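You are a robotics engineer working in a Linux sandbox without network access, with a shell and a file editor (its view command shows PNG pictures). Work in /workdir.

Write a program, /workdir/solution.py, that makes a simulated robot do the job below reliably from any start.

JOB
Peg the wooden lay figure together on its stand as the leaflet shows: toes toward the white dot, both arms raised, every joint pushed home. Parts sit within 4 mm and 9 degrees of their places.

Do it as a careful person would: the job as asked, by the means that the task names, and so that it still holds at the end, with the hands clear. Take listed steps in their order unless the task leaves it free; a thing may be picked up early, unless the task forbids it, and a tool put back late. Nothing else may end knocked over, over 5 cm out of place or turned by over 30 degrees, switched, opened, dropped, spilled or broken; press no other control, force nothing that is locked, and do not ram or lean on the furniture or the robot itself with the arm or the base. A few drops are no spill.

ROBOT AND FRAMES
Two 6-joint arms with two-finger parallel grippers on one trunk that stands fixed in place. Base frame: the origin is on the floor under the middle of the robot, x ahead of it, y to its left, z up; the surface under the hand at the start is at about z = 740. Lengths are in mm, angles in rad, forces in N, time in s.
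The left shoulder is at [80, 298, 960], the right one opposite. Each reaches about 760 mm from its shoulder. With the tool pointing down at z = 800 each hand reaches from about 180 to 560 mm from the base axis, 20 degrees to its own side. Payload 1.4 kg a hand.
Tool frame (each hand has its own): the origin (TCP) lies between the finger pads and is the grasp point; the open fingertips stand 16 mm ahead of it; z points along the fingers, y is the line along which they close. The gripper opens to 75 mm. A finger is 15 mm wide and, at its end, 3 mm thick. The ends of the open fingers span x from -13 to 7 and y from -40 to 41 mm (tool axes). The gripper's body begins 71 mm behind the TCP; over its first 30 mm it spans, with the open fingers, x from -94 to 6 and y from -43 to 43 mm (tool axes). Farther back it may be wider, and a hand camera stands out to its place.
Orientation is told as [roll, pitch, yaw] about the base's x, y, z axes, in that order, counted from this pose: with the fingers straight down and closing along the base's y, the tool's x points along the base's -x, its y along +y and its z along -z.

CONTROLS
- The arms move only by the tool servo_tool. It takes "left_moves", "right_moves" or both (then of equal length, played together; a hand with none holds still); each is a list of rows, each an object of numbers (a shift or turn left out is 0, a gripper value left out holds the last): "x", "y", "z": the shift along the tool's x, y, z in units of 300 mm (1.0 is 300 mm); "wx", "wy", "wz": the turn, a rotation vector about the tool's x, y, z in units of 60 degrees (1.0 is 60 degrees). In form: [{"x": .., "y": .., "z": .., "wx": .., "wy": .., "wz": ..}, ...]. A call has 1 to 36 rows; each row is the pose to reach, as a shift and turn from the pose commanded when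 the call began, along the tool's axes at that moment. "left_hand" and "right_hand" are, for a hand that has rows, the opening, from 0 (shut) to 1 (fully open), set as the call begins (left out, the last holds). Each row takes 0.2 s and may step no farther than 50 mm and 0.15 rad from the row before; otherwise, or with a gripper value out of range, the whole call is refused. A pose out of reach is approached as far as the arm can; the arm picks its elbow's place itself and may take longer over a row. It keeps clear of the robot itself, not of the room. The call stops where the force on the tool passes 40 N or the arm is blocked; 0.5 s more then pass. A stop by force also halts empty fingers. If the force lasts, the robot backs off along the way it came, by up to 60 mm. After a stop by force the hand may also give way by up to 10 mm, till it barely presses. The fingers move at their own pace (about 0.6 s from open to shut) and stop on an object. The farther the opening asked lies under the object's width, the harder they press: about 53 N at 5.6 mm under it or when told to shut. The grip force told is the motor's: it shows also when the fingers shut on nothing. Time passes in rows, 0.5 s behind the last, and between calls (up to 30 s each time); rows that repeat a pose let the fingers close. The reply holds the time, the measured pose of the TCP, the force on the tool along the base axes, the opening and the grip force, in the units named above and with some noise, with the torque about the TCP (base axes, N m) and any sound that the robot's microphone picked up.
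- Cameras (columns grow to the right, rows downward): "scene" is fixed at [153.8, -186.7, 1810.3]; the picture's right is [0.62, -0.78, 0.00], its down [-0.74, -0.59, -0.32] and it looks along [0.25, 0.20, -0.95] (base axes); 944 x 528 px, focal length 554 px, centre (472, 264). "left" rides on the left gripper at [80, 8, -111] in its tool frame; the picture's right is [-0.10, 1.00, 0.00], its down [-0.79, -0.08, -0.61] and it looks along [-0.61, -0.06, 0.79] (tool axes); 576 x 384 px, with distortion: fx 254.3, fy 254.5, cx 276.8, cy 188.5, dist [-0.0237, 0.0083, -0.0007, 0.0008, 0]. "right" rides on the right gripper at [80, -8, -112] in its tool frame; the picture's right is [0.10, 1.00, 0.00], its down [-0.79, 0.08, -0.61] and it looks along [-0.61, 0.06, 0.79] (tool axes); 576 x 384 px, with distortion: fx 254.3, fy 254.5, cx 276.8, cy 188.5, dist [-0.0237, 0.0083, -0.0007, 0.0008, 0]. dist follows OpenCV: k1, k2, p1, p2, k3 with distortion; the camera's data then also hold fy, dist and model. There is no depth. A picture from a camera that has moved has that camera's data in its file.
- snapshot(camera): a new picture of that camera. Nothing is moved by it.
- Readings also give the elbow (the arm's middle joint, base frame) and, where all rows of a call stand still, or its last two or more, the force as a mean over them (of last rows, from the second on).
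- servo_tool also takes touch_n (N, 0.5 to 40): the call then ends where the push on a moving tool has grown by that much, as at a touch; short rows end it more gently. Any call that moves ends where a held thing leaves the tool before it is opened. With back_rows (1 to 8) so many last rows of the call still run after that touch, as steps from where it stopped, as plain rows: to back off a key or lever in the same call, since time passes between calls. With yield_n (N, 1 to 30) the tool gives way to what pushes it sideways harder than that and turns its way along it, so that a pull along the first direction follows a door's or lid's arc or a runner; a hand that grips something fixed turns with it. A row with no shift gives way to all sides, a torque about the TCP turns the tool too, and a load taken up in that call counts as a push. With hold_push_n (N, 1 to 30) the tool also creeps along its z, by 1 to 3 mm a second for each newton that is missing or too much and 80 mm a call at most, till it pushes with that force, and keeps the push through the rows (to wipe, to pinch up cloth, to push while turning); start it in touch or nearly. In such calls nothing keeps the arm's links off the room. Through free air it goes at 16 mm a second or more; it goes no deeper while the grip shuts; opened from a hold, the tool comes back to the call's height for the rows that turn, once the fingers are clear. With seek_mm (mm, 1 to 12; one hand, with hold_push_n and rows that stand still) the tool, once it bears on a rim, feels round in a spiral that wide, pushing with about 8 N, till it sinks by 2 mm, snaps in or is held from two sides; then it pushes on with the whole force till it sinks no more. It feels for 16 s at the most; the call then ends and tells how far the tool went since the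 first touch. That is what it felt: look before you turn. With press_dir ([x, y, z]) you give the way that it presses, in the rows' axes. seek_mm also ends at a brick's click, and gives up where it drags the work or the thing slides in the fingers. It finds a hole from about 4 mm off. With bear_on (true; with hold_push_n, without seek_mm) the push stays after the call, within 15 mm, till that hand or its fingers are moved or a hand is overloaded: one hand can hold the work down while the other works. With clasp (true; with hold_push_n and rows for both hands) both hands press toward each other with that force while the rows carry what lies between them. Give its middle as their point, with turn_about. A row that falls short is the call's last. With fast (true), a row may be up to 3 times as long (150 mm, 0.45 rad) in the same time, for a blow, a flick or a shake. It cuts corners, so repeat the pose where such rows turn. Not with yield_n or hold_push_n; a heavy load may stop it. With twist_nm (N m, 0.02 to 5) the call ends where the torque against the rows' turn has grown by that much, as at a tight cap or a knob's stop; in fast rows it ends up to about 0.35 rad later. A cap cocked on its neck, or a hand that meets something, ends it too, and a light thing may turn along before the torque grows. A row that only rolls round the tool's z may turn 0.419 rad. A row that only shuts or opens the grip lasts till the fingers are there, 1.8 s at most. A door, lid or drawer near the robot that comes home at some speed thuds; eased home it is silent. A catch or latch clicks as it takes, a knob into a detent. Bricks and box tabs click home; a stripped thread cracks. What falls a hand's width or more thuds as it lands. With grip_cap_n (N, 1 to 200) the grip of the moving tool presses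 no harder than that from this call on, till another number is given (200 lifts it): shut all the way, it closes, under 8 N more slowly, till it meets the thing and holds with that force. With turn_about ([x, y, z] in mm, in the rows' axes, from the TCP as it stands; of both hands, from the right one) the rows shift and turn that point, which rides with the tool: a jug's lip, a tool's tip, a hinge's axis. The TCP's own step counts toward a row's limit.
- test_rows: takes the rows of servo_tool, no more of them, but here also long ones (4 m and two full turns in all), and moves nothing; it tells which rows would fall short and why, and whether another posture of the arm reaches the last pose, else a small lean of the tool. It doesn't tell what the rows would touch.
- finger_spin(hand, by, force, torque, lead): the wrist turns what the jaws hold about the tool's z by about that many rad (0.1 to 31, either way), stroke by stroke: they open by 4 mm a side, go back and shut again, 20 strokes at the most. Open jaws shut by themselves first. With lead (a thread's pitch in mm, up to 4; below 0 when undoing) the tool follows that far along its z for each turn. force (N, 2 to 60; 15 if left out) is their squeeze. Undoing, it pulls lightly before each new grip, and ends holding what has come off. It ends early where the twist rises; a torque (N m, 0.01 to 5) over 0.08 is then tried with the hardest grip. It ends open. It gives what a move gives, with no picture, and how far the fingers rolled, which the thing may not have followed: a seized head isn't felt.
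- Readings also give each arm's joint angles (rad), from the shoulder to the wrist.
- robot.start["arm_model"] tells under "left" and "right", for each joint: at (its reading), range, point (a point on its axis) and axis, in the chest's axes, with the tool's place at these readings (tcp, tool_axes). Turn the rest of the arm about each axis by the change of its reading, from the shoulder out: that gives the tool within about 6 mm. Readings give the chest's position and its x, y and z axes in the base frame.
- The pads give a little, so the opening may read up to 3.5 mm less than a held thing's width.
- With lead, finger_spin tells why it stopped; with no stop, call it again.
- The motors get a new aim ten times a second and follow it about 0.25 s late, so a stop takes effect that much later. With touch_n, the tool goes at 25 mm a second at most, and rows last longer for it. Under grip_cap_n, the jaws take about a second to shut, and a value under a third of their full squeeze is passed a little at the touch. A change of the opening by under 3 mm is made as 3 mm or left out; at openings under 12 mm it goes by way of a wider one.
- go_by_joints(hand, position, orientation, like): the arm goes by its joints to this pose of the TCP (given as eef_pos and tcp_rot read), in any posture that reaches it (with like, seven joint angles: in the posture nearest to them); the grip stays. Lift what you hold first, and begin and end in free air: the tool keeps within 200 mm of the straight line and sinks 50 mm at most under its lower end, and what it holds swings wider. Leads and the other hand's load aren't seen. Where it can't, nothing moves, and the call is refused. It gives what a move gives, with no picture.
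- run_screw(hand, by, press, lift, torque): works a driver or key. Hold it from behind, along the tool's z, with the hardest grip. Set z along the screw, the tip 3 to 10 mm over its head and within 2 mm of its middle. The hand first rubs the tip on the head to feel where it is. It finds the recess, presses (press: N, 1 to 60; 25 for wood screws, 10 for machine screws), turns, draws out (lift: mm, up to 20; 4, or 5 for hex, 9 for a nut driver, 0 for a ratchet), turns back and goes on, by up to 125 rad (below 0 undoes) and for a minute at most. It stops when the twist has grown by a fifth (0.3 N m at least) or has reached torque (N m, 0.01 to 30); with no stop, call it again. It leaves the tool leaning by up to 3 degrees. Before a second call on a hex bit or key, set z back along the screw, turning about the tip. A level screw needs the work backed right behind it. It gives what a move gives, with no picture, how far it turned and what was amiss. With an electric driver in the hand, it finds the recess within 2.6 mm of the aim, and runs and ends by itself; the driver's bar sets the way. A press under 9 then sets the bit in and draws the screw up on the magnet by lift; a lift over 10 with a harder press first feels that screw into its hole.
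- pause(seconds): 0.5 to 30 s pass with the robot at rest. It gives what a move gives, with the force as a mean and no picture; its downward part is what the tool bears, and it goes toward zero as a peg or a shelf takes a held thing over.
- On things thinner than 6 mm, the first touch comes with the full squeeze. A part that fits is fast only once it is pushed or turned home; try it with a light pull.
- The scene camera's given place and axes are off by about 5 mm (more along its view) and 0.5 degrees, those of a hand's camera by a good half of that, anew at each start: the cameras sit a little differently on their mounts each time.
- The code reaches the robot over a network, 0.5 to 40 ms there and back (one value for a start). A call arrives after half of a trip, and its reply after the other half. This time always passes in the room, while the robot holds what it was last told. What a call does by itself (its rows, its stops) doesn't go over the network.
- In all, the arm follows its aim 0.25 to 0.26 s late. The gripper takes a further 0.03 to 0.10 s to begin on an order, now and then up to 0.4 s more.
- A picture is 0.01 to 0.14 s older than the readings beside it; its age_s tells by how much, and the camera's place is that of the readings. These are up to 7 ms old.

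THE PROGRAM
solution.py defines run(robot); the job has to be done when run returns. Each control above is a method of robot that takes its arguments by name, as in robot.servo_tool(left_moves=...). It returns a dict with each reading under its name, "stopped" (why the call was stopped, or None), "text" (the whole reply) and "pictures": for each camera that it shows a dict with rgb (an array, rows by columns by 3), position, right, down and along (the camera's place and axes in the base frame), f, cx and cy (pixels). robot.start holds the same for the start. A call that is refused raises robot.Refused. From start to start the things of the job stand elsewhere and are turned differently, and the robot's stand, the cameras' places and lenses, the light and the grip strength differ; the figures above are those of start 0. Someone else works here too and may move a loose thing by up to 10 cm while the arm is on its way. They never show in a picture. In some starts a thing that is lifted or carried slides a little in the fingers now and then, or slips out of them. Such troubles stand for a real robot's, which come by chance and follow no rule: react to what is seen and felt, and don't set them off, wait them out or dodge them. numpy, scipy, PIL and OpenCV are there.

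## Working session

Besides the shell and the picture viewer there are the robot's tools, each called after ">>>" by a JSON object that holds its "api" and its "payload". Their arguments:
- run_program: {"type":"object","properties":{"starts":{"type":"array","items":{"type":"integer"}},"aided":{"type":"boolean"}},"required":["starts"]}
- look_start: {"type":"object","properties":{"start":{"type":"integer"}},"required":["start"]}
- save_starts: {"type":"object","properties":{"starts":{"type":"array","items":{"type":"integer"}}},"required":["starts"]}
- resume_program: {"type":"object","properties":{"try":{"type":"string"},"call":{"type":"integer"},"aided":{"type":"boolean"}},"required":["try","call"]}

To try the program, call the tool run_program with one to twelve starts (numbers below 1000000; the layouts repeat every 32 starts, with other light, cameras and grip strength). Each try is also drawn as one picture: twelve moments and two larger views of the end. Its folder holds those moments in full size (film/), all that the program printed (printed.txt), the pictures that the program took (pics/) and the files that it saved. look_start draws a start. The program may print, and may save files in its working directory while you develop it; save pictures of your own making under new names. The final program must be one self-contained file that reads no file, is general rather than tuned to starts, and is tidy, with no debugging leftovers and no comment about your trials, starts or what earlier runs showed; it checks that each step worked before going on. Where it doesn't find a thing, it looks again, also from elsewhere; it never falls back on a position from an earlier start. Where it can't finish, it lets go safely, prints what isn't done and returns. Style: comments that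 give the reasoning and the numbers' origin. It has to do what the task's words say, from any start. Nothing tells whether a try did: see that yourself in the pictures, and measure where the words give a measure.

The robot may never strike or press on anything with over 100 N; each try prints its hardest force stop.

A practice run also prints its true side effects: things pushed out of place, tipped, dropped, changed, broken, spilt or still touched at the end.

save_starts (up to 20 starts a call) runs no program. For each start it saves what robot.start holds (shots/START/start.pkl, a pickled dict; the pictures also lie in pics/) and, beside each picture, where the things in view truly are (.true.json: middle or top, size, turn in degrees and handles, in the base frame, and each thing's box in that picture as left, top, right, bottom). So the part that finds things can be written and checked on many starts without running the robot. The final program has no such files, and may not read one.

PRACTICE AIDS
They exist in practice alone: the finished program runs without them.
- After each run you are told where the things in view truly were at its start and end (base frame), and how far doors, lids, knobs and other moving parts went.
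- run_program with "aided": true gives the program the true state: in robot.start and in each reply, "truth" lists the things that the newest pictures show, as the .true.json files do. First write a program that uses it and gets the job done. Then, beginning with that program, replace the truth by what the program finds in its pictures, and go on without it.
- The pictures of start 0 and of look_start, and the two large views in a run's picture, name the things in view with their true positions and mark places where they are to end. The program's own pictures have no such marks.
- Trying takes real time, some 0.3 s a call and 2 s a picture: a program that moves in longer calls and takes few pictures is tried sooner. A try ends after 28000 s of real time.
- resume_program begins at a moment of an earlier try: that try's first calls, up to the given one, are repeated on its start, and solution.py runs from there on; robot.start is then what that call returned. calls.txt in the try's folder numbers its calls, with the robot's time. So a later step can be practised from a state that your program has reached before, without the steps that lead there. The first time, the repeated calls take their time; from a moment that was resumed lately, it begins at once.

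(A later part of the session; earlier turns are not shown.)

```bash
cd /workdir; cat src/s9_job.py src/s9z_run.py
```

```text
# ---------------------------------------------------------------------------------------------
# Handling parts: taking, passing, putting down and pegging on
# ---------------------------------------------------------------------------------------------

# How far (mm, degrees) a held part may be from where it is expected: after a long way, after a short one.
ARRIVED, NUDGED = np.array([2, 2, 2, 2.5, 2.5, 3]), np.array([1.5, 1.5, 1.5, 1, 1, 2])


def entry(step):
    """How far above its seat a part meets the rod or its peg."""
    return {PELVIS: 18., FOOT: 10., ARM: 13.}.get(STEPS[step][0], 12.)


class Handling(Bench):
    def __init__(self, robot):
        super().__init__(robot)
        # How often each step's part has been let go on the figure, and whether that has to be looked over.
        self.tries, self.in_doubt = collections.Counter(), False

    def base(self, step):
        """What a step's part goes on; None if that isn't seated yet."""
        return self.stand if STEPS[step][1] is None else self.seated.get(STEPS[step][1])

    def home(self, step):
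        """A part's place in a figure without twist. What the torso bears goes by where that stands."""
        _, below, place, angle = STEPS[step]
        base = self.plumb if below is None else self.home(below)
        if below in self.seated and STEPS[below][0] is TORSO:
            base = placed(base, self.seated[below].pose[:3, 3])
        return base @ shift(*place) @ turn(2, angle)

    def slot(self, step):
        """The same on the peg as it stands, which the play of the joints below lets stray by some mm."""
        base = self.base(step)
        return placed(self.home(step), carry(base.pose, STEPS[step][2])) if base else self.home(step)

    def sight_part(self, hand, part, learn):
        """Finds a part anew in one picture, and with it the hand's own place."""
        view, part.spread = self.look(hand, learn=learn), AT_REST
        refit(part, [view], self.loose + self.figure, keep_views=True)
        hand.adopt(view)

    def measure_hold(self, hand, spread=IN_GRIP):
        """Finds the part in the fingers with the hand's own camera."""
        view, part = self.look(hand), hand.held
        view.cov = np.eye(6) * 1e-6
        part.pose, part.spread = hand.pose @ hand.hold, spread
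        refit(part, [view], self.figure)
        hand.note_hold()

    def observe(self, part, spread, arrived=(), earlier=()):
        """Fits a part and the figure near it to a picture from each hand; some have only just arrived."""
        views = {hand: self.look(hand, learn=hand in arrived) for hand in self.hands}
        for view in views.values():
            view.cov = view.cov + np.diag([.5, .5, .5, .1, .1, .1]) ** 2
        holder = next((hand for hand in self.hands if hand.held is part), None)
        if holder:
            part.pose = holder.pose @ holder.hold
        part.spread = np.array(spread, float)
        near = [body for body in self.figure if body is not part and norm(body.centre - part.centre) < body.shape.radius + 130]
        pictures, rest = [*views.values(), *earlier], self.loose + [body for body in self.figure if body not in near + [part]]
        for hand, view in views.items():
            step = shift(*sidestep(view, near, [part] + near + rest))
            view.pose, part.pose = step @ view.pose, step @ part.pose if hand is holder else part.pose
        if holder:
            # How far the holder stands off along its own line of sight shows from the side.
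            way = unit(part.centre - views[holder].pose[:3, 3])
            step = shift(*-way * (way @ sidestep(views[holder.other], [part], [part] + near + rest)))
            views[holder].pose, part.pose = step @ views[holder].pose, step @ part.pose
        fit([part] + near, pictures, rest, (8, 5, 3.5, 2.5, 1.5, 1.5) if arrived else (5, 3, 1.5, 1.5), keep_views=True)
        if holder and part.support < 0.65:
            # It may have slid in the fingers.
            part.spread = 1.5 * IN_GRIP
            refit(part, pictures, near + rest)
        for hand, view in views.items():
            hand.adopt(view)
        if holder:
            holder.note_hold()
        return views

    def drawn_back(self, hand, tool, distance):
        """The way to a part and from it: along the fingers while the other hand holds it, else slanting up."""
        return tool @ shift(z=-distance) if hand.other.held else backed(tool, distance)

    def wedge(self, hand, part, tool):
        """Jams the open fingers' front edges on the torso where it tapers by under 20 degrees. They are
        sent only a little way, so that they can't shoot it off if they slip."""
        for _ in range(3):
            hand.move(placed(tool, carry(part.pose, 29 * UP)) @ shift(8, 0, -14), 2)
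            hand.set_opening(68.5, 6)
            if not hand.empty:
                return
            hand.set_opening(75)
            hand.move(tool, 4)
            self.sight_part(hand, part, False)

    def grip(self, hand, part, leg):
        hand.move(self.drawn_back(hand, part.pose @ leg.grasp, 12))
        self.sight_part(hand, part, False)
        if part.support < 0.3 and part.points > 30 and not hand.other.held:
            self.let_go(hand, leg.opening)
            raise Trouble(f'the {part.shape.name} is no longer there')
        for _ in range(2):
            if norm(gap(hand.pose, part.pose @ leg.grasp)[:3]) > 1.5:
                hand.move(part.pose @ leg.grasp, 6)
        if on_taper(part.shape, leg.width):
            self.wedge(hand, part, part.pose @ leg.grasp)
        else:
            hand.set_opening(0, 15 if leg.rough else 200)
        # The pads give by up to 3.5 mm. A peg that reads its full 6 mm is square, and caught by its corners.
        if hand.empty or not (leg.rough or -4.5 < hand.width - leg.width < min(4.5, 0.2 * (leg.width - 6))):
            closed = hand.width
            self.let_go(hand, leg.opening)
            raise Trouble(f'the fingers closed to {closed} mm on the {part.shape.name}, not to {leg.width:.0f}')
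        hand.held, hand.rough = part, leg.rough
        hand.note_hold()

    def let_go(self, hand, opening=None):
        hand.held = None
        hand.set_opening(min(opening or hand.width + 1.5 + NARROW, 75))
        hand.move(self.drawn_back(hand, hand.pose, BACK), 10, 0.3)

    def pick(self, part, leg):
        """Takes a part, unless a last look from close by shows that it has been moved."""
        hand, before = leg.hand, part.pose
        tool = hand.aim = part.pose @ leg.grasp
        self.make_room(hand, [tool, backed(tool, BACK), shift(z=LIFT) @ tool])
        self.travel(hand, hand.cal.solve(backed(tool, BACK)), leg.opening)
        self.sight_part(hand, part, True)
        if part.support > THERE and moved(before, part.pose):
            return False
        self.loose.remove(part)
        self.last_seen = [part.centre]
        if part.support <= THERE:
            hand.failed.append(tool)
            return False
        self.grip(hand, part, leg)
        hand.move(shift(z=LIFT) @ hand.pose, 4 if leg.rough else 9, 0.5)
        self.measure_hold(hand, PINCHED if leg.rough else IN_GRIP)
        return True

    def put_down(self, hand, pose):
        part = hand.held
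        tool = hand.aim = pose @ inv(hand.hold)
        self.make_room(hand, [tool, backed(tool, BACK), shift(z=LIFT) @ tool])
        self.travel(hand, hand.cal.solve(shift(z=LIFT) @ tool))
        self.measure_hold(hand)
        hand.move(shift(z=6) @ pose @ inv(hand.hold))
        hand.slide(pose @ inv(hand.hold))
        part.pose = pose
        self.last_seen = [part.centre]
        self.let_go(hand)
        self.sight_part(hand, part, False)
        if part.support > THERE and any(abs(rest[2, :3] - pose[2, :3]).max() < 0.01 for rest in part.shape.rests):
            self.loose.append(part)

    def lay_aside(self, hand):
        """Lets a part go 3 mm above a free spot, as near to a resting tilt as the fingers can hold it."""
        shape, space, pitches = hand.held.shape, self.space(hand, alone=True), np.arange(0, 1.01, .1)
        points = np.r_[jaw_points(hand.width), carry(hand.hold, shape.corners)]
        tilts = np.arccos((tool_axes(0, pitches) @ hand.hold)[:, 2, 2])
        misfit = np.min([abs(tilts - np.arccos(rest[2, 2])) for rest in shape.rests[:2]], 0)
        for pitch, spot in itertools.product(pitches[np.argsort(misfit)], free_spots(space.balls, shape.radius)):
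            tool = shift(*spot) @ tool_axes(heading_to(hand, np.r_[spot, 0]), pitch)
            tools = np.array([shift(z=z - carry(tool, points)[:, 2].min()) @ tool for z in (3, LIFT)])
            joints = hand.cal.solve(tools)
            if slack(joints).min() > 0.08 and space.clearance(joints, hand.width + NARROW, hand.load).min() > 1:
                with contextlib.suppress(NoWay):
                    self.make_room(hand, tools)
                    self.travel(hand, joints[1])
                    hand.move(tools[0], 5)
                    self.last_seen = [tools[0, :3, 3]]
                    return self.let_go(hand)
        raise Trouble(f'the {shape.name} can be put down nowhere')

    def hand_over(self, leg):
        giver, taker, part = leg.hand, leg.relay.hand, leg.hand.held
        taker.aim = leg.relay.pose @ leg.relay.grasp
        self.make_room(giver, [leg.pose @ inv(giver.hold)])
        self.travel(giver, giver.cal.solve(leg.pose @ inv(giver.hold)))
        self.travel(taker, taker.cal.solve(leg.pose @ leg.relay.grasp @ shift(z=-BACK)), leg.relay.opening)
        self.observe(part, 1.5 * ARRIVED, self.hands)
        taker.move(part.pose @ leg.relay.grasp @ shift(z=-28))
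        self.observe(part, NUDGED)
        if part.support < THERE:
            taker.move(taker.pose @ shift(z=28 - BACK))
            raise Trouble(f'the {part.shape.name} does not show in the {giver.name} hand')
        self.grip(taker, part, leg.relay)
        self.let_go(giver)
        self.measure_hold(taker)

    def telling(self, view, part, joint):
        """How much a picture tells about a joint: it takes outline points on both sides of it."""
        near = [body for body in self.figure if norm(body.centre - joint) < body.shape.radius + 30]
        seen = [carry(body.pose, visible_outline(view, body, [part] + self.figure + self.loose)[0]) for body in [part] + near]
        above, *below = [(norm(points - joint) < 45).sum() for points in seen]
        return 1 / (1 / (above + .1) + 1 / (sum(below) + .1))

    def post(self, hand, tools, joint, eye):
        """A posture from which the other hand's camera sees a joint across the line of sight from eye."""
        watcher, part = hand.other, Body(hand.held.shape, tools[0] @ hand.hold)
        space = self.space(watcher, alone=True)
        space.balls = np.concatenate([space.balls] + [hand.bulk(q) + [0, 0, 0, 5] for q in hand.cal.solve(tools)])
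        swing, dip, distance = grid(np.arange(-70, 71, 10), (-10, 0, 10, 20, 30, 42, 54), (190, 225, 265, 310, 360)).T
        heading = heading_to(watcher, joint) + swing * DEG
        poses = sight(watcher, joint, distance, heading, dip * DEG, 15 * DEG)
        joints = watcher.cal.solve(poses)
        known = unit((joint - eye)[:2])
        across = abs(np.cos(heading) * known[1] - np.sin(heading) * known[0])
        merits = (across + .1) * np.cos(dip * DEG) / distance / (1 + 0.1 * norm(joints - watcher.joints))
        order = np.argsort(-merits)
        order = order[slack(joints[order]) > 0.08]
        order = order[space.clearance(joints[order], 75) > 16][:30]
        if not len(order):
            raise NoWay(f'the {watcher.name} camera finds no place to watch from')
        view = copy.copy(watcher.lens)
        view.own_jaws = [Body(jaw_shape(75, False), inv(watcher.cal.mount))]
        view.other_jaws = [Body(jaw_shape(round(hand.width), True), tools[0])]

        def worth(k):
            view.pose = poses[k] @ watcher.cal.mount
            return merits[k] * np.sqrt(self.telling(view, part, joint))

        return joints[max(order, key=worth)]

    def seat(self, hand, step, pose):
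        """Lowers the held part onto its peg. Both cameras guide it, since the socket only catches
        the peg within about 1.5 mm and the loose figure gives way to a part that has missed."""
        part, watcher, top = hand.held, hand.other, entry(step)
        twist, joint = turn(2, gap(self.slot(step), pose)[5] * DEG), self.slot(step)[:3, 3] + top * UP

        def tool(z, slot=None):
            return (self.slot(step) if slot is None else slot) @ shift(z=z) @ twist @ inv(hand.hold)

        def error():
            return gap(self.slot(step), part.pose @ inv(twist))

        def seen():
            """A part that misses its peg tips the figure, and then the fit loses one of the two."""
            return part.support > THERE and self.base(step).support > 0.9 * THERE

        def line_up(second_look):
            """Hovers over the peg, and tells whether the pictures have come to show the part in line with it."""
            for k in range(5):
                hand.creep(shift(*short) @ tool(top + 5), way)
                views = self.observe(part, NUDGED)
                # One camera alone can't tell how far the peg is; then it looks from two places.
                if not seen() or k == 0 and (second_look or self.telling(views[hand], part, joint) < 8):
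                    with contextlib.suppress(NoWay):
                        self.travel(watcher, self.post(hand, tools, joint, views[watcher].pose[:3, 3]), 75)
                        self.observe(part, ARRIVED, [watcher], [views[watcher]])
                if not seen() and k > 1:
                    raise Trouble(f'the {part.shape.name} and its peg do not both show')
                miss, leeway = error(), 1 + 0.2 * max(k - 2, 0)
                if seen() and norm(miss[:2] - short @ self.home(step)[:3, :2]) < leeway and \
                        norm(miss[3:5]) < 1.5 * leeway and (abs(miss[5]) < 2.5 * leeway or part.shape.period < np.pi):
                    return True
            return False

        def thread(slot):
            """Goes 5 mm down the peg, and tells whether the part has come along."""
            resting, lean = [body.pose for body in self.figure], short
            for _ in range(3 if rigid else 1):
                hand.slide(shift(*lean) @ tool(top - 5, slot))
                self.observe(part, NUDGED)
                miss = error()
                if miss[2] < top - 2.7:
                    break
                off = slot[:3, :2] @ miss[:2]
                lean = lean - off * min(1.3, 3 / norm(off))
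            for body, rest in zip(self.figure, resting):
                body.pose = rest
            return seen() and miss[2] < top - 2.7

        def push_home(slot):
            """Goes all the way down, and tells whether the part is there. The square pegs' play adds up
            to 6 mm at the hands, so each part of an arm also swings that arm into line."""
            goal = slot
            for k in range(4):
                hand.slide(tool(0, goal))
                self.observe(part, NUDGED)
                if part.shape in (ARM, FOREARM, HAND):
                    goal = placed(slot, np.r_[self.home(step)[:2, 3], slot[2, 3]])
                down, stray = seen() and error()[2] < 2.5, gap(goal, part.pose @ inv(twist))
                if down and norm(stray[:2]) < 1.3 and (abs(stray[5]) < 1.5 or part.shape.period < np.pi):
                    break
            return down

        # Legs and arms come in from the outside, away from the rod and the head.
        aside = shift(*10 * unit(joint[:2]) * (10 < norm(joint[:2]) < 50))
        tools = np.array([tool(top + 5), tool(0), aside @ tool(top + 14), backed(tool(0), BACK)])
        hand.aim = tools[1]
        post = self.post(hand, tools, joint, (tools[0] @ hand.cal.mount)[:3, 3])
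        self.make_room(hand, tools)
        self.travel(hand, hand.cal.solve(tools[2]))
        self.travel(watcher, post, 75)
        self.observe(part, ARRIVED, self.hands)
        way = np.where(SIDEWAYS, np.where(hand.reading[6:] < 0, -1, 1), np.sign(np.subtract(*hand.cal.solve(tools[1::-1]))))
        # A part that is held up slips outward, and it jams on the near side of the chamfer. So it aims short.
        rigid = STEPS[step][1] is None
        short = np.r_[-(0.9 if rigid else 0.5) * hand.skid(joint), 0]
        short *= min(1, 0.8 / norm(short))
        if part.shape in (ARM, FOREARM, HAND):
            # Here it is the peg that gives way, since the lightest touch leans the figure outward.
            short = np.r_[0.6 * unit(joint[:2]), 0]
        for attempt in range(6):
            if line_up(attempt in (2, 4)):
                slot = self.slot(step)
                if thread(slot) and push_home(slot):
                    break
                hand.slide(tool(top + 7, slot), 4)
        else:
            raise Trouble(f'the {part.shape.name} does not find its peg')
        part.pose, self.seated[step] = self.slot(step), part
        self.tries[step] += 1
        self.in_doubt |= len(self.seated) == len(STEPS)
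        self.let_go(hand)
        self.observe(part, (1, 1, 2, 1.5, 1.5, 3))
        if not self.is_home(step):
            raise Trouble(f'the {part.shape.name} does not show in its place')

    def is_home(self, step):
        """Whether a part, as last fitted, sits well inside the 4 mm and 9 degrees that are allowed."""
        part = self.seated[step]
        miss, part.spread = gap(self.slot(step), part.pose), WOBBLE
        if part.shape.period < np.pi:
            # Its own turn tells nothing, or too little; what goes on top follows the figure's.
            part.pose, part.spread, miss[5] = part.pose @ turn(2, -miss[5] * DEG), WOBBLE * [1, 1, 1, 1, 1, .01], 0
        # A hand also tells whether its arm is swung out of line. Setting that right again and again gains nothing.
        swung = part.shape is HAND and norm(gap(self.home(step), part.pose)[:2]) > 2.1 + 0.5 * self.tries[step]
        return part.support > THERE and norm(miss[:3]) < 2.7 and norm(miss[3:]) < 7 and not swung


# ---------------------------------------------------------------------------------------------
# The job
# ---------------------------------------------------------------------------------------------

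class Job(Handling):
    def __init__(self, robot):
        super().__init__(robot)
        # The parts that were weighed for fetching early, and how often each step had to be unblocked.
        self.weighed, self.unblocked = [], collections.Counter()

    def open_steps(self):
        """The steps that the leaflet asks for next: one, or two of a pair."""
        left = [step for step in range(len(STEPS)) if step not in self.seated]
        return [step for step in left if STEPS[step][0] is STEPS[left[0]][0]]

    def planner(self, part, steps, without=()):
        return Planner([self.space(hand, [part, *without], True) for hand in self.hands], part,
                       [Body(part.shape, self.slot(step)) for step in steps])

    def way_aside(self, part):
        """How to take a part that only has to get to a free spot."""
        planner = self.planner(part, [])
        chain = planner.aside()[1]
        return planner.leg(*chain, True) if chain else planner.easiest()

    def early(self):
        """A part so close behind the stand that the figure would bar the way to it, and its way out."""
        for part in self.loose:
            if part.centre[0] > 0 and norm(part.centre[:2]) < 230 and self.weighed.count(part) < 2:
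                last = max(step for step in range(len(STEPS)) if STEPS[step][0] is part.shape)
                figure = [Body(STEPS[step][0], self.slot(step)).balls for step in range(last)]
                spaces = [self.space(hand, [part], True) for hand in self.hands]
                for space in spaces:
                    space.balls = np.concatenate([space.balls] + figure)
                self.weighed.append(part)
                if Planner(spaces, part, []).easiest().cost > 8 and (leg := self.way_aside(part)).hand:
                    return part, leg, []
                self.weighed.append(part)
        return None

    def choose(self):
        """The part to take next, the first leg of its way, and its step; no step if it is only in the way."""
        steps = self.open_steps()
        parts = [part for part in self.loose if part.shape is STEPS[steps[0]][0]]
        # One that rests on the figure without being home comes first.
        parts = [part for part in parts if any(norm(part.pose[:3, 3] - self.slot(step)[:3, 3]) < 25 for step in steps)] or parts
        planners = [self.planner(part, steps) for part in parts]
        direct = {(planner, k): planner.direct([seat]) for planner in planners for k, seat in enumerate(planner.seats)}

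        def burden(option):
            """Of a pair, the other part should still get to the other seat."""
            rest = [cost for (planner, k), (cost, _) in direct.items() if planner is not option[0] and k != option[1]]
            return direct[option][0] + 0.7 * min(rest + [12])

        planner, k = min(direct, key=burden)
        cost, chain = direct[planner, k]
        if cost > 2 * STOPOVER:
            for other in planners:
                found = other.indirect((cost, chain))
                if found[0] < cost:
                    (cost, chain), planner = found, other
        if chain:
            return planner.part, planner.leg(*chain[:2], True), [steps[planner.seats.index(chain[-1])]]
        return self.unblock(planners, steps)

    def unblock(self, planners, steps):
        """Where no way is found, the part is shifted by any grasp, or else a neighbour that bars all of them."""
        parts = [planner.part for planner in planners]
        self.unblocked[len(self.seated)] += 1
        for part, planner in zip(parts, planners) if self.unblocked[len(self.seated)] < 6 else ():
            if planner.easiest().hand:
                return part, planner.easiest(), steps
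            for neighbour in sorted(self.loose, key=lambda body: norm(body.centre - part.centre))[1:4]:
                if self.planner(part, [], [neighbour]).easiest().hand and (leg := self.way_aside(neighbour)).hand:
                    return neighbour, leg, []
        # They may not lie quite as they seemed to, so they are looked for anew.
        self.loose = [part for part in self.loose if part not in parts]
        self.last_seen = [part.centre for part in parts]
        raise NoWay(f'no grasp gets the {parts[0].shape.name} to its place')

    def bring(self, part, steps):
        """Takes a held part to the seat of one of the steps, or else puts it down. Its way is planned
        anew from how it has come to lie in the fingers."""
        for passes in range(3):
            planner = self.planner(part, steps if passes < 2 else [])
            cost, chain = planner.direct()
            if planner.seats and cost > 2 * STOPOVER:
                cost, chain = planner.indirect((cost, chain))
            chain = chain or planner.aside()[1]
            if chain is None:
                return self.lay_aside(planner.holder)
            leg = planner.leg(*chain[:2], True)
            if leg.relay:
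                self.hand_over(leg)
            elif chain[1] in planner.seats:
                return self.seat(leg.hand, steps[planner.seats.index(chain[1])], leg.pose)
            else:
                return self.put_down(leg.hand, leg.pose)

    def review(self):
        """Looks the figure over. A part that a second, closer look also shows out of its place
        counts as loose again, unless another one rests on it."""
        top = max(body.centre[2] for body in self.figure)
        views = [view for z in np.arange(top - 50, 0, -170) for view in self.inspect(z * UP, 3, (230, 270, 310), (5, 20, 35))]
        fit(self.figure, views, self.loose, keep_views=True)
        for step in sorted(self.seated, reverse=True):
            part = self.seated[step]
            if self.is_home(step) or any(STEPS[above][1] == step or STEPS[above][0] is PELVIS and part.shape is THIGH
                                         for above in self.seated):
                continue
            close = self.inspect(part.centre, 3, (170, 210, 250), (0, 15, 30, 45))
            fit([body for body in self.figure if body is not part], close, self.loose + [part], keep_views=True)
            part.spread = np.array([2, 2, 4, 4, 4, 8.])
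            refit(part, close + views, self.figure + self.loose)
            if not self.is_home(step):
                del self.seated[step]
                self.loose += [part] * int(part.support > THERE)
                self.last_seen.append(part.centre)
                self.spilt = True
        self.in_doubt = False

    def advance(self):
        """Does the one thing that is due next."""
        held = [hand.held for hand in self.hands if hand.held]
        if held:
            self.bring(held[0], [step for step in self.open_steps() if STEPS[step][0] is held[0].shape and not self.in_doubt])
        elif self.in_doubt:
            self.review()
        elif len(self.missing) > self.unfound or all(part.shape is not STEPS[self.open_steps()[0]][0] for part in self.loose):
            self.search()
        else:
            part, leg, steps = self.early() or self.choose()
            if self.pick(part, leg):
                self.bring(part, steps)

    def recover(self, trouble):
        """Notes what has gone wrong where, and gets the hands out of tight places."""
        for hand in self.hands:
            if hand.held and hand.empty:
                self.last_seen, hand.held, self.spilt = [hand.pose[:3, 3]], None, True
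            elif hand.aim is not None and not isinstance(trouble, Slipped):
                hand.failed.append(hand.aim)
            if not isinstance(trouble, (NoWay, NotFound)):
                self.in_doubt |= bool(self.seated) and norm(hand.pose[:2, 3]) < 200
        for hand in self.hands:
            if self.space(hand).clearance(hand.joints[None], hand.width, hand.load)[0] < 8:
                with contextlib.suppress(Trouble):
                    hand.move(shift(z=22) @ hand.pose if hand.held else self.drawn_back(hand, hand.pose, 35), 6, 0.1)
            if hand.held:
                self.measure_hold(hand)

    def assemble(self):
        """A smooth run takes some 25 rounds and no setback; the limits keep a hopeless one from going on."""
        self.get_bearings()
        setbacks = collections.Counter()
        for _ in range(100):
            if not self.open_steps() and not self.in_doubt:
                return
            try:
                self.advance()
            except Trouble as trouble:
                print(f'Setback: {trouble}.')
                self.recover(trouble)
                setbacks[len(self.seated)] += 3 if isinstance(trouble, NotFound) else 1
                if setbacks[len(self.seated)] > 8:
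                    return
            for hand in self.hands:
                hand.aim = None

    def finish(self):
        """Puts down what is still held, takes the hands clear and says how things stand."""
        for hand in self.hands:
            if hand.held:
                with contextlib.suppress(Trouble):
                    self.lay_aside(hand)
        for hand in self.hands:
            with contextlib.suppress(Trouble):
                self.park(hand)
        # A part that the newest pictures hardly show was checked when it was seated.
        undone = [shape.name for step, (shape, *_) in enumerate(STEPS)
                  if step not in self.seated or self.seated[step].points > 50 and not self.is_home(step)]
        print('Not done, or not seen to be home: ' + ', '.join(undone) + '.' if undone else 'The figure is complete.')


def run(robot):
    job = Job(robot)
    try:
        job.assemble()
    except Trouble as trouble:
        print(f'Giving up: {trouble}.')
    job.finish()
```

```bash
cd /workdir; cat src/s5_fit.py src/s5s_search.py; cat dev/grab.py dev/lib.py; ls /tmp/g/*/t*
```

```text
# ---------------------------------------------------------------------------------------------
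# Fitting shapes to pictures by their outlines
# ---------------------------------------------------------------------------------------------

def outline(view, body, spacing):
    """Points (own frame) on the outline of the body's pieces, their outward normals in the picture,
    and the number of the piece that each lies on."""
    found = []
    for k, piece in enumerate(body.shape.pieces):
        uv = view.project(carry(body.pose, piece.corners))
        a = cv2.convexHull(uv.astype(np.float32), returnPoints=False)[:, 0]
        b = np.roll(a, -1)
        sides = uv[b] - uv[a]
        run = np.r_[0, np.cumsum(norm(sides))]
        count = int(np.clip(run[-1] / spacing, 8, 150))
        at = (np.arange(count) + 0.5) * run[-1] / count
        side = np.clip(np.searchsorted(run, at) - 1, 0, len(a) - 1)
        t = ((at - run[side]) / np.maximum(np.diff(run)[side], 1e-9))[:, None]
        found.append((piece.corners[a[side]] * (1 - t) + piece.corners[b[side]] * t,
                      unit(sides[side, ::-1] * [1, -1]), np.full(count, k)))
    return [np.concatenate(column) for column in zip(*found)]


def in_sight(view, points, finish, others, own=None, pieces=None):
    """Which outline points nothing hides, and which of them have no wood of a part right behind."""
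    eye = view.pose[:3, 3]
    seen = view.inside(view.project(points), 3) & (view.local(points)[:, 2] > 30)
    clear = np.ones(len(points), bool)
    rays = unit(points - eye)
    for body in others:
        if norm(np.cross(rays, body.centre - eye)).min() > body.shape.radius + 2:
            continue
        back = inv(body.pose)
        own_eye, own_points = carry(back, eye), carry(back, points)
        for k, piece in enumerate(body.shape.pieces):
            at = piece.crossing(own_eye, own_points, 0.4 if body is own else 1.)
            if body is own:
                at[pieces == k] = np.inf
            seen &= at > 1
            if piece.finish == WOOD:
                clear &= np.isinf(at) | (finish != WOOD)
    return seen, seen & clear


def visible_outline(view, body, others, spacing=2.5):
    """The part of the body's outline that should show as an edge: points, normals and finishes."""
    points, normals, pieces = outline(view, body, spacing)
    finish = np.array([p.finish for p in body.shape.pieces])[pieces]
    around = [body] + [b for b in others if b is not body] + view.screens
    keep = in_sight(view, carry(body.pose, points), finish, around, body, pieces)[1]
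    return points[keep], normals[keep], finish[keep]


def edge_profiles(view, uv, normals, reach):
    """The strength of edges along each normal, and the offsets (pixels) that it is given for. A change
    of colour counts more than one of brightness, which a shadow makes too."""
    offsets = np.arange(-reach - 1, reach + 1.01, 0.5)
    profile = sample(view.smooth, uv[:, None] + offsets[:, None] * normals[:, None])
    change = (profile[:, 2:] - profile[:, :-2]) * np.sqrt(80 / (profile.mean((1, 2), keepdims=True) + 10))
    grey = change.mean(2, keepdims=True)
    return np.sqrt(grey[..., 0] ** 2 + 4 * ((change - grey) ** 2).sum(2)), offsets[1:-1]


def find_edges(view, uv, normals, reach):
    """How far (pixels) along each normal the best edge lies, and its strength."""
    strength, offsets = edge_profiles(view, uv, normals, reach)
    return peak_offset(strength * np.exp(-(offsets / (2 * reach)) ** 2), offsets)


def sidestep(view, bodies, others):
    """The shift of a camera, up to 5 mm across its view, that puts the most of some outlines on edges.
    A fit that sets out farther off may take one side of a peg for the other."""
    steps = grid(*[np.arange(-5, 5.1, .5)] * 2, [0])
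    score = np.full(len(steps), 100.)
    for body in bodies:
        if view.shows(body.centre, body.shape.radius):
            points, normals, _ = visible_outline(view, body, others)
            if len(points) > 5:
                local = view.local(carry(body.pose, points))
                strength, offsets = edge_profiles(view, view.pixels(local), normals, 14)
                slide = -np.einsum('ni,nij->nj', normals, view.flow(local)) @ steps.T
                at = np.interp(slide, offsets, range(len(offsets))).round().astype(int)
                score += np.sqrt(np.take_along_axis(strength, at, 1)).sum(0)
    return view.pose[:3, :3] @ steps[np.argmax(score * (1 - 0.01 * norm(steps)))]


def fit(bodies, views, others=(), reaches=(5, 3.5, 2.5, 1.5, 1.5), keep_views=False):
    """Moves the bodies and the views, each within its spread, until the outlines lie on edges.

    Each body gets its support (the share of its visible outline that lies on an edge) and the number
    of points that this rests on."""
    things = list(bodies) + list(views)
    starts = [thing.pose for thing in things]
    axes = [np.kron(np.eye(2), body.pose[:3, :3]) / body.spread[:, None] for body in bodies]
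    priors = [A.T @ A for A in axes] + [np.linalg.inv(view.cov) for view in views]
    for reach in reaches:
        H = block_diag(*priors)
        pull = np.concatenate([P @ gap(thing.pose, start) for P, thing, start in zip(priors, things, starts)])
        hits = [[np.zeros(0, bool)] for _ in bodies]
        for (i, body), (j, view) in itertools.product(enumerate(bodies), enumerate(views, len(bodies))):
            if not view.shows(body.centre, body.shape.radius):
                continue
            points, normals, _ = visible_outline(view, body, list(bodies) + list(others))
            if len(points) < 6:
                continue
            local = view.local(carry(body.pose, points))
            uv = view.pixels(local)
            miss, strength = find_edges(view, uv, normals, reach)
            # Neighbouring points share their errors, hence the factor; an edge on the ground has a shadow.
            weight = (strength > 4) * (abs(miss) < reach) / (3 * ((0.1 + 0.15 * reach) ** 2 + miss ** 2))
            weight *= np.where(carry(body.pose, points)[:, 2] < 1.5, 0.3, 1)
            push = np.einsum('ni,nij->nj', normals, view.flow(local)) @ view.pose[:3, :3].T @ body.pose[:3, :3]
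            J = np.c_[push, np.cross(points, push) * DEG, np.einsum('ni,nij->nj', normals, view.own_flow(local))]
            # An outline may come out 2 % or 0.3 pixels too large or small; that says little about distance.
            swell = np.c_[0.02 * ((uv - view.project(body.centre)) * normals).sum(1), np.full(len(uv), 0.3)]
            weighed = J.T * weight
            weighed -= weighed @ swell @ np.linalg.solve(swell.T * weight @ swell + np.eye(2), swell.T * weight)
            at = np.r_[6 * i:6 * i + 6, 6 * j:6 * j + 6]
            H[np.ix_(at, at)] += weighed @ J
            pull[at] += weighed @ miss
            hits[i].append((strength > 4) & (abs(miss) < 0.8))
        cov = np.linalg.inv(H)
        for thing, step in zip(things, (cov @ pull).reshape(-1, 6)):
            thing.pose = thing.pose @ motion(step)
    for i, body in enumerate(bodies):
        found = np.concatenate(hits[i])
        body.support, body.points = found.sum() / (len(found) + 5), len(found)
    for j, view in enumerate(views, len(bodies)):
        if keep_views:
            view.cov = cov[6 * j:6 * j + 6, 6 * j:6 * j + 6]
        else:
            view.pose = starts[j]


# ---------------------------------------------------------------------------------------------
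# Searching for parts: likely spots on the ground, then every shape and pose at each spot
# ---------------------------------------------------------------------------------------------

# Outlines are stored for 400 directions of sight (10 degrees apart), edges for 16 directions.
SIGHTS = Rotation.from_euler('yz', np.c_[np.arccos(np.linspace(-.9975, .9975, 400)), np.arange(400) * 2.39996]).as_matrix()
EDGE_WAYS = np.c_[np.cos(np.arange(16) * np.pi / 8), np.sin(np.arange(16) * np.pi / 8)]
# What an outline point scores where the picture can't tell.
UNSEEN = 0.3
# The share of an outline that lies on edges is 0.6 to 0.95 for a part that is there, else under 0.4.
THERE = 0.5
# The leaflet is an A3 sheet that leans back; the middle of its lower edge lies near this place.
LEAFLET = shift(123, -240, TABLE_Z) @ turn(1, 30 * DEG)


def off_mat(points):
    """How far the points lie outside the mat's edge; below zero they lie on it."""
    return box_distance(points[..., :2], MAT_LOW, MAT_HIGH)


def ground(points):
    """The height of the stand's top, the mat or the table under the points."""
    return np.where(norm(points[..., :2]) < 56, 20, np.where(off_mat(points) < 0, 0, TABLE_Z))


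def cover(view, bodies):
    """Marks the pixels that the grippers and these bodies take; the search passes over them."""
    mask = np.zeros(view.rgb.shape[:2], np.uint8)
    for body in view.screens + [body for body in bodies if view.shows(body.centre, body.shape.radius)]:
        for local in (view.local(carry(body.pose, piece.corners)) for piece in body.shape.pieces):
            if (local[:, 2] > 15).sum() > 2:
                uv = np.clip(view.pixels(local[local[:, 2] > 15]), -3000, 3000)
                cv2.fillConvexPoly(mask, cv2.convexHull(uv.round().astype(np.int32)), 1)
    view.covered = cv2.dilate(mask, np.ones((3, 3), np.uint8)) > 0
    view.cache.pop('edges', None)


def edge_maps(view):
    """For each outward direction: how well (0 to 255) a pixel does as the outline of something wooden."""
    if 'edges' not in view.cache:
        image, warm = view.smooth, view.warmth
        gain = np.sqrt(80 / (image.mean(2, keepdims=True) + 10))
        dx, dy = (cv2.Sobel(image, cv2.CV_32F, *order, scale=1 / 8) * gain for order in ((1, 0), (0, 1)))
        dx, dy = (np.dstack([d.mean(2), 2 * (d - d.mean(2, keepdims=True))]) for d in (dx, dy))
        xx, xy, yy = (dx * dx).sum(2), (dx * dy).sum(2), (dy * dy).sum(2)
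        strength = np.clip((np.sqrt(xx + yy) - 2) / 6, 0, 1) / (xx + yy + 1e-3) ** 5
        maps = []
        for c, s in EDGE_WAYS.astype(np.float32):
            inner, outer = (np.roll(warm, (round(k * s), round(k * c)), (0, 1)) for k in (2, -2))
            wooden = np.clip(inner / 0.06, 0, 1) * np.clip((inner - outer + 0.12) / 0.06, 0, 1)
            edges = (255 * wooden * strength * (c * c * xx + 2 * c * s * xy + s * s * yy) ** 5).astype(np.uint8)
            wide = cv2.dilate(edges, np.ones((3, 3), np.uint8))
            maps.append(np.pad(np.where(view.covered, np.uint8(255 * UNSEEN), cv2.blur(wide, (3, 3))), 1,
                               constant_values=255 * UNSEEN))
        view.cache['edges'] = np.array(maps)
    return view.cache['edges']


@functools.cache
def template(shape, k):
    """32 points of the shape's outline and their normals, as seen along one of the SIGHTS."""
    right, down, along = SIGHTS[k].T
    view = View(dict(rgb=np.zeros((400, 400, 0)), f=600, cx=200, cy=200, right=right, down=down, along=along,
                     position=shape.centre - 250 * along))
    points, normals, _ = visible_outline(view, Body(shape, np.eye(4)), [], 4)
    return np.c_[points, normals @ [right, down]][np.linspace(0, len(points) - 1, 32).round().astype(int)]


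def scores(shape, poses, shifts, views):
    """How well (0 to 1) the outline lies on edges, for each pose moved by each shift."""
    found = []
    for view in views:
        local = inv(view.pose) @ poses
        centres = carry(local, shape.centre[None])[:, 0]
        sights = (np.einsum('nji,nj->ni', local[:, :3, :3], centres) @ SIGHTS[:, :, 2].T).argmax(1)
        outlines = np.array([template(shape, k) for k in sights])
        points = carry(local, outlines[..., :3])
        uv = view.pixels(points)
        normals = view.pixels(points + outlines[..., 3:] @ np.swapaxes(local[:, :3, :3], 1, 2)) - uv
        ways = np.round(np.arctan2(normals[..., 1], normals[..., 0]) * 8 / np.pi).astype(int) % 16
        # The maps have a frame of one pixel, which stands for all that lies outside the picture.
        flow = np.dstack([view.flow(points.reshape(-1, 3)) @ view.pose[:3, :3].T, uv.reshape(-1, 2) + 1.5])
        moves = np.c_[shifts, np.ones(len(shifts))].T.astype(np.float32)
        u, v = (np.clip(flow[:, i].astype(np.float32) @ moves, 0, view.size[i] + 1).astype(np.int32) for i in (0, 1))
        maps = edge_maps(view)
        hits = maps.take((ways.reshape(-1, 1).astype(np.int32) * maps.shape[1] + v) * maps.shape[2] + u)
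        found.append(hits.reshape(len(poses), 32, -1).sum(1, np.uint16) / (32 * 255))
    # Another part may hide this one in some pictures.
    return np.sort(found, 0)[len(found) // 4:].mean(0)


def best_of(shape, poses, shifts, views):
    table = scores(shape, poses, shifts, views)
    k, j = np.unravel_index(table.argmax(), table.shape)
    return table[k, j], shift(*shifts[j]) @ poses[k]


def scatter_search(body, views):
    """Tries random poses within the body's spread, ever closer to the best: a wider catch than fit() has."""
    random = np.random.default_rng(0)
    for scale in (1, 0.5, 0.25):
        turns, shifts = (random.normal(size=(count, 6)) * body.spread * scale for count in (120, 100))
        turns[0] = turns[:, :3] = shifts[0] = 0
        poses = shift(*body.centre) @ motion(turns) @ shift(*-body.centre) @ body.pose
        body.pose = best_of(body.shape, poses, shifts[:, :3], views)[1]


def refit(body, views, others, keep_views=False):
    """Fits a body; where that fails, once more from the best pose within twice its spread."""
    before, wide = body.pose, Body(body.shape, body.pose, 2 * body.spread)
    fit([body], views, others)
    if body.support < 0.65:
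        scatter_search(wide, views)
        wide.spread = body.spread
        fit([wide], views, [other for other in others if other is not body])
        if wide.support > body.support + 0.1:
            body.pose = wide.pose
    fit([body], views, others, (2.5, 1.5), keep_views)
    if not body.shape.period:
        body.pose = body.pose @ turn(2, -gap(before, body.pose)[5] * DEG)


def find_leaflet(views):
    """The leaflet's pose, by the step from white to not white along its lower and side edges."""
    rim = np.array([(0, y, 0, 0, 0, 1) for y in range(-195, 196, 30)] +
                   [(0, s * 210, z, 0, -s, 0) for z in range(10, 130, 15) for s in (1, -1)])
    points = np.r_[rim[:, :3] + 3 * rim[:, 3:], rim[:, :3] - 3 * rim[:, 3:]]
    whites = [np.where(view.covered, np.nan, np.log(view.smooth.min(2) + 10)) for view in views]
    best = np.zeros(3)
    for steps in ((6, 8, 2.5), (1.5, 1, .5)):
        options = best + grid(range(-4, 5), range(-14, 15), range(-3, 4)) * steps
        poses = placed(turn(2, options[:, 2] * DEG), LEAFLET[:3, 3] + options * [1, 1, 0]) @ placed(LEAFLET, 0)
        contrast = 0
        for view, white in zip(views, whites):
            uv = view.project(carry(poses, points))
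            inner, outer = np.split(np.where(view.inside(uv), sample(white, uv), np.nan), 2, 1)
            contrast = contrast + np.nansum(np.clip(inner - outer, -.5, .5), 1)
        best = options[contrast.argmax()]
    return poses[contrast.argmax()]


def find_dot(views):
    """The direction from the rod to the white dot, which lies 46 mm out on the stand's dark top."""
    ways = np.arange(180) * 2 * DEG
    ring = np.c_[46 * np.cos(ways), 46 * np.sin(ways), np.full(180, 20)][None]
    near = [view for view in views if view.shows(20 * UP, -50)]
    light = np.median([sample(view.smooth, view.project(ring))[0].min(1) for view in near] or [0 * ways], 0)
    if light.max() < 1.8 * np.median(light) + 1:
        return None
    return np.angle(np.exp(1j * ways)[light > (light.max() + np.median(light)) / 2].sum())


def leaflet_box(pose, front=4, side=4):
    """The room that the leaflet and its prop take, with a margin: a frame and two corners in it."""
    return inv(pose), np.array([-front, -210 - side, -10]), np.array([150, 210 + side, 300 + front])


def likely_spots(views):
    """Places, 3 mm apart, where the ground looks unlike its surroundings in most pictures."""
    xs, ys = np.arange(-290, 271, 3.), np.arange(-520, 521, 3.)
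    plane = grid(xs, ys, [0.]).reshape(len(xs), len(ys), 3)
    plane[..., 2] = ground(plane)
    edge, odd = off_mat(plane), []

    def blur(values, where, mm):
        return cv2.GaussianBlur(values * where, (0, 0), mm / 3) / (cv2.GaussianBlur(where * 1., (0, 0), mm / 3) + 1e-3)

    for view in views:
        eye, uv = view.pose[:3, 3], view.project(plane)
        seen = view.inside(uv, 2) & (view.local(plane)[..., 2] > 30) & (norm(plane - eye) < 520)
        seen &= sample(cv2.dilate(view.covered.astype(np.uint8), np.ones((5, 5), np.uint8)), uv) == 0
        table = seen & (edge > 3) & (off_mat(eye + (plane - eye) * eye[2] / (eye[2] - TABLE_Z)) > 3)
        # On the mat a part shows by its colour, on the table by its shading, which the grain lacks.
        light = np.log(sample(view.smooth, uv).mean(2) + 10)
        unlike = np.where(table, abs(light - blur(light, table, 14)) / 0.2, (sample(view.warmth, uv) + 0.02) / 0.15)
        odd.append(np.where(seen, blur(np.clip(unlike, 0, 1), table | seen & (edge < -3), 5), np.inf))
    count = np.isfinite(odd).sum(0)
    odd = np.take_along_axis(np.sort(odd, 0), count[None] // 3, 0)[0]
    return plane[cv2.dilate(((count > 1) & (odd > 0.25)).astype(np.uint8), np.ones((5, 5), np.uint8)) > 0]


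@functools.cache
def resting_poses(shape, lying):
    """The ways of standing, or else of lying, on level ground, with yaws so close that no end is 3.5 mm off."""
    poses = []
    for rest in shape.rests[1:] if lying else shape.rests[:1]:
        period = 2 * np.pi if rest[2, 2] < 0.9 else shape.period
        count = int(np.ceil(period * shape.radius / 7)) or 1
        poses.append(turn(2, np.arange(count) * period / count) @ rest)
    return np.concatenate(poses)


def nearest_views(views, point, count):
    """The closest pictures that show a point."""
    near = [view for view in views if view.shows(point, -12) and not view.covered[tuple(view.project(point)[::-1].astype(int))]]
    return sorted(near, key=lambda view: norm(view.pose[:3, 3] - point))[:count]


def guesses(shapes, spots, views, fallen):
    """For each shape, stance and 36 mm square of spots, the best pose there as (score, body)."""
    squares = np.unique(spots[:, :2] // 36, axis=0, return_inverse=True)[1].ravel()
    for square in np.unique(squares):
        some = spots[squares == square]
        middle = some.mean(0)
        near = nearest_views(views, middle + 15 * UP, 5)
        for shape, lying in itertools.product(shapes if len(near) > 1 else (), range(1 + fallen)):
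            poses = resting_poses(shape, lying)
            stances = [(poses, some, (2, 2, .6, 1, 1, 6), 0.03 * lying)]
            # A wide part on the mat's edge leans by about 17 degrees, with its outer end on the table.
            brink = some[(off_mat(some) > -3) & (off_mat(some) < shape.radius)]
            if fallen and len(brink) and shape.radius > 26:
                outward = np.r_[middle[:2] - np.clip(middle[:2], MAT_LOW + 60, MAT_HIGH - 60), 0]
                outward = np.sign(outward) * (abs(outward) == abs(outward).max())
                stances.append((motion(np.r_[0, 0, 0, 17 * np.cross(UP, outward)]) @ poses,
                                np.c_[brink[:, :2], -np.tan(17 * DEG) * off_mat(brink)], (3, 3, 2, 6, 6, 8), 0.03 * lying + 0.05))
            for poses, places, spread, doubt in stances:
                score, pose = best_of(shape, shift(*middle) @ poses, places - middle, near)
                if score > 0.33:
                    yield score - doubt, Body(shape, pose, spread, doubt)


def overlap(a, b):
    return norm(a.centre - b.centre) < a.shape.radius + b.shape.radius and \
        (cdist(a.balls[:, :3], b.balls[:, :3]) < a.balls[:, 3:] + b.balls[:, 3] - 5).any()


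def find_parts(wanted, views, known, spots, fallen, enough):
    """Looks for the wanted shapes (as often as each is listed) at the spots that known bodies leave free.

    The best guesses are fitted in turn. One with enough support is taken at once unless a rival at
    its place explains more; the others are returned as well, the best first."""
    wanted, found, doubtful = list(wanted), [], []
    for view in views:
        cover(view, [body for body in known if body.shape is not STAND])
    low = np.concatenate([body.balls[body.balls[:, 2] < 50] for body in known])
    spots = spots[(cdist(spots[:, :2], low[:, :2]) > low[:, 3]).all(1)]
    queue = sorted(guesses(list(dict.fromkeys(wanted)), spots, views, fallen), key=lambda guess: -guess[0])

    def possible(body):
        return body.shape in wanted and not any(overlap(body, other) for other in known + found)

    for _ in range(12 + 2 * len(wanted)):
        queue = [guess for guess in queue if possible(guess[1])]
        if not queue:
            break
        rivals = [guess for guess in queue if guess[0] > 0.75 * queue[0][0] and
                  norm(guess[1].centre - queue[0][1].centre) < 25][:3 + fallen]
        queue = [guess for guess in queue if guess not in rivals]
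        for _, body in rivals:
            near = nearest_views(views, body.centre, 6)
            if near:
                scatter_search(body, near)
                fit([body], near, known + found, (3.5, 2.5, 1.5, 1.5))
        best = max((body for _, body in rivals), key=merit)
        if best.support > enough and possible(best):
            found.append(best)
            wanted.remove(best.shape)
        else:
            doubtful.append(best)
    return found, sorted(filter(possible, doubtful), key=merit, reverse=True)


def merit(body):
    return (body.support - body.doubt - 0.4) * np.sqrt(body.points)


"""replays a run and dumps what take_stock and the close looks saw: /tmp/g/RUN/*.pkl"""
from fake import *
import copy
run=sys.argv[1];os.makedirs('/tmp/g/'+run,exist_ok=True)
def hook(G,R):
    A=G['Aid'];P=G['_P']
    def put(name,o):
        with open('/tmp/g/%s/%s%04d.pkl'%(run,name,R.k),'wb') as f: P(f).dump(o)
    def truth(s,n): return [dict(t,c=np.array(t['centre'])-s.origin) for t in s.seen(n)] if s.origin is not None else []
    def lite(v):
        v=copy.copy(v);v.hand=None;v.evidence=None;return v
    ts=A.take_stock
    def take_stock(s,views):
        if len(views)<30: put('t',dict(views=[lite(v) for v in views],loose=s.loose,figure=s.figure,missing=s.missing,leaflet=s.leaflet,spilt=s.spilt,truth=[dict(t) for t in s.seen(-3*len(views))],origin=s.origin))
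        ts(s,views)
    A.take_stock=take_stock
    sp=A.sight_part
    def sight_part(s,h,part,learn):
        sp(s,h,part,learn);put('s',dict(view=lite(s.view),part=part,others=s.loose+s.figure,truth=truth(s,-1)))
    A.sight_part=sight_part
    mh=A.measure_hold
    def measure_hold(s,h,*a):
        mh(s,h,*a);put('h',dict(view=lite(s.view),part=h.held,others=s.figure,truth=truth(s,-1)))
    A.measure_hold=measure_hold
replay(run,hook);print(open('out.txt').read()[-200:])
import os,sys,glob,pickle,time
os.environ['OMP_NUM_THREADS']='1';os.environ['OPENBLAS_NUM_THREADS']='1'
for f in sorted(glob.glob('/workdir/src/s*.py')): exec(compile(open(f).read(),f,'exec'))
np.set_printoptions(precision=2,suppress=True,linewidth=170)
def load(run): return pickle.load(open('/workdir/runs/%s/log.pkl'%run,'rb'))
def sheet(ims,n,name='a',f=1):
    ims=[cv2.resize(i,None,fx=f,fy=f,interpolation=cv2.INTER_CUBIC if f>1 else cv2.INTER_AREA) if f!=1 else i for i in ims]
    H=max(i.shape[0] for i in ims);W=max(i.shape[1] for i in ims)
    ims=[cv2.copyMakeBorder(i if i.ndim==3 else np.dstack([i]*3),0,H-i.shape[0],0,W-i.shape[1],0) for i in ims]
    while len(ims)%n: ims.append(ims[0]*0)
    cv2.imwrite('/workdir/v/%s.png'%name,np.vstack([np.hstack(ims[i:i+n]) for i in range(0,len(ims),n)])[...,::-1])
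def views(run):
    D=pickle.load(open('/workdir/runs/%s/views.pkl'%run,'rb'));out=[]
    for d in D['views']:
        v=View.__new__(View);v.__dict__.update(d);v.cache={};out.append(v)
    D['views']=out;return D
def tpose(D,t):
    st=[u for u in D['truth'] if u['name']=='figure board'][0]
    return np.array(t['centre'])-[st['centre'][0]+60,st['centre'][1],751]
def crop(v,c,r,n=300):
    """upright virtual pinhole view toward c, half width r mm"""
    eye=v.pose[:3,3];d=c-eye;L=norm(d);d=d/L;right=unit(np.cross(d,UP));down=np.cross(d,right)
    g=(np.arange(n)-(n-1)/2)/(n/2)*r;P=c+g[None,:,None]*right+g[:,None,None]*down
    uv=v.project(P).astype(np.float32)
    return cv2.remap(v.rgb,uv[...,0],uv[...,1],cv2.INTER_CUBIC),(lambda Q:(lambda q:np.stack([q@right,q@down],-1)/(q@d)[...,None]*L/r*(n/2)+(n-1)/2)(Q-eye))

def recal(run):
    D=views(run)
    for n in SIDE:
        c=Calibration(SIDE[n]);c.mount=D['cal'][n]['mount'];vs=[v for v in D['views'] if v.name==n]
        for v in vs:
            c.place(v);v.ev=match_pins(v,6 if len(c.evidence)<2 else 4)
            if v.ev: c.learn(v.reading,v.ev)
        for v in vs:
            c.place(v)
            if v.ev: apply_evidence(v,v.ev)
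        print(n,len(c.evidence),len(vs),c.x);D['cal'][n]=c.__dict__
    for v in D['views']: v.cache={}
    D['views']=[v.__dict__ for v in D['views']];pickle.dump(D,open('/workdir/runs/%s/views.pkl'%run,'wb'))

class _U(pickle.Unpickler):
    def persistent_load(s,p):
        if p[0]=='robot': return None
        if p[0]=='jaws': return jaw_shape(*p[1:])
        if p[0]=='shape': return {x.name:x for x in SHAPES+[STAND]}[p[1]]
        return globals().get(p[1],Bench)
def undump(f): return _U(open('/workdir/runs/'+f,'rb')).load()
/tmp/g/032_start34/t0045.pkl
/tmp/g/032_start34/t0093.pkl
/tmp/g/032_start34/t0104.pkl
/tmp/g/032_start39/t0043.pkl
/tmp/g/032_start39/t0069.pkl
/tmp/g/032_start39/t0166.pkl
/tmp/g/032_start40/t0043.pkl
/tmp/g/032_start40/t0410.pkl
/tmp/g/032_start40/t0563.pkl
/tmp/g/032_start40/t0619.pkl
/tmp/g/032_start40/t0632.pkl
/tmp/g/032_start40/t0728.pkl
/tmp/g/032_start40/t0749.pkl
/tmp/g/032_start40/t0768.pkl
/tmp/g/032_start40/t0833.pkl
/tmp/g/032_start40/t0853.pkl
/tmp/g/032_start45/t0045.pkl
/tmp/g/032_start45/t0077.pkl
/tmp/g/032_start47/t0045.pkl
```

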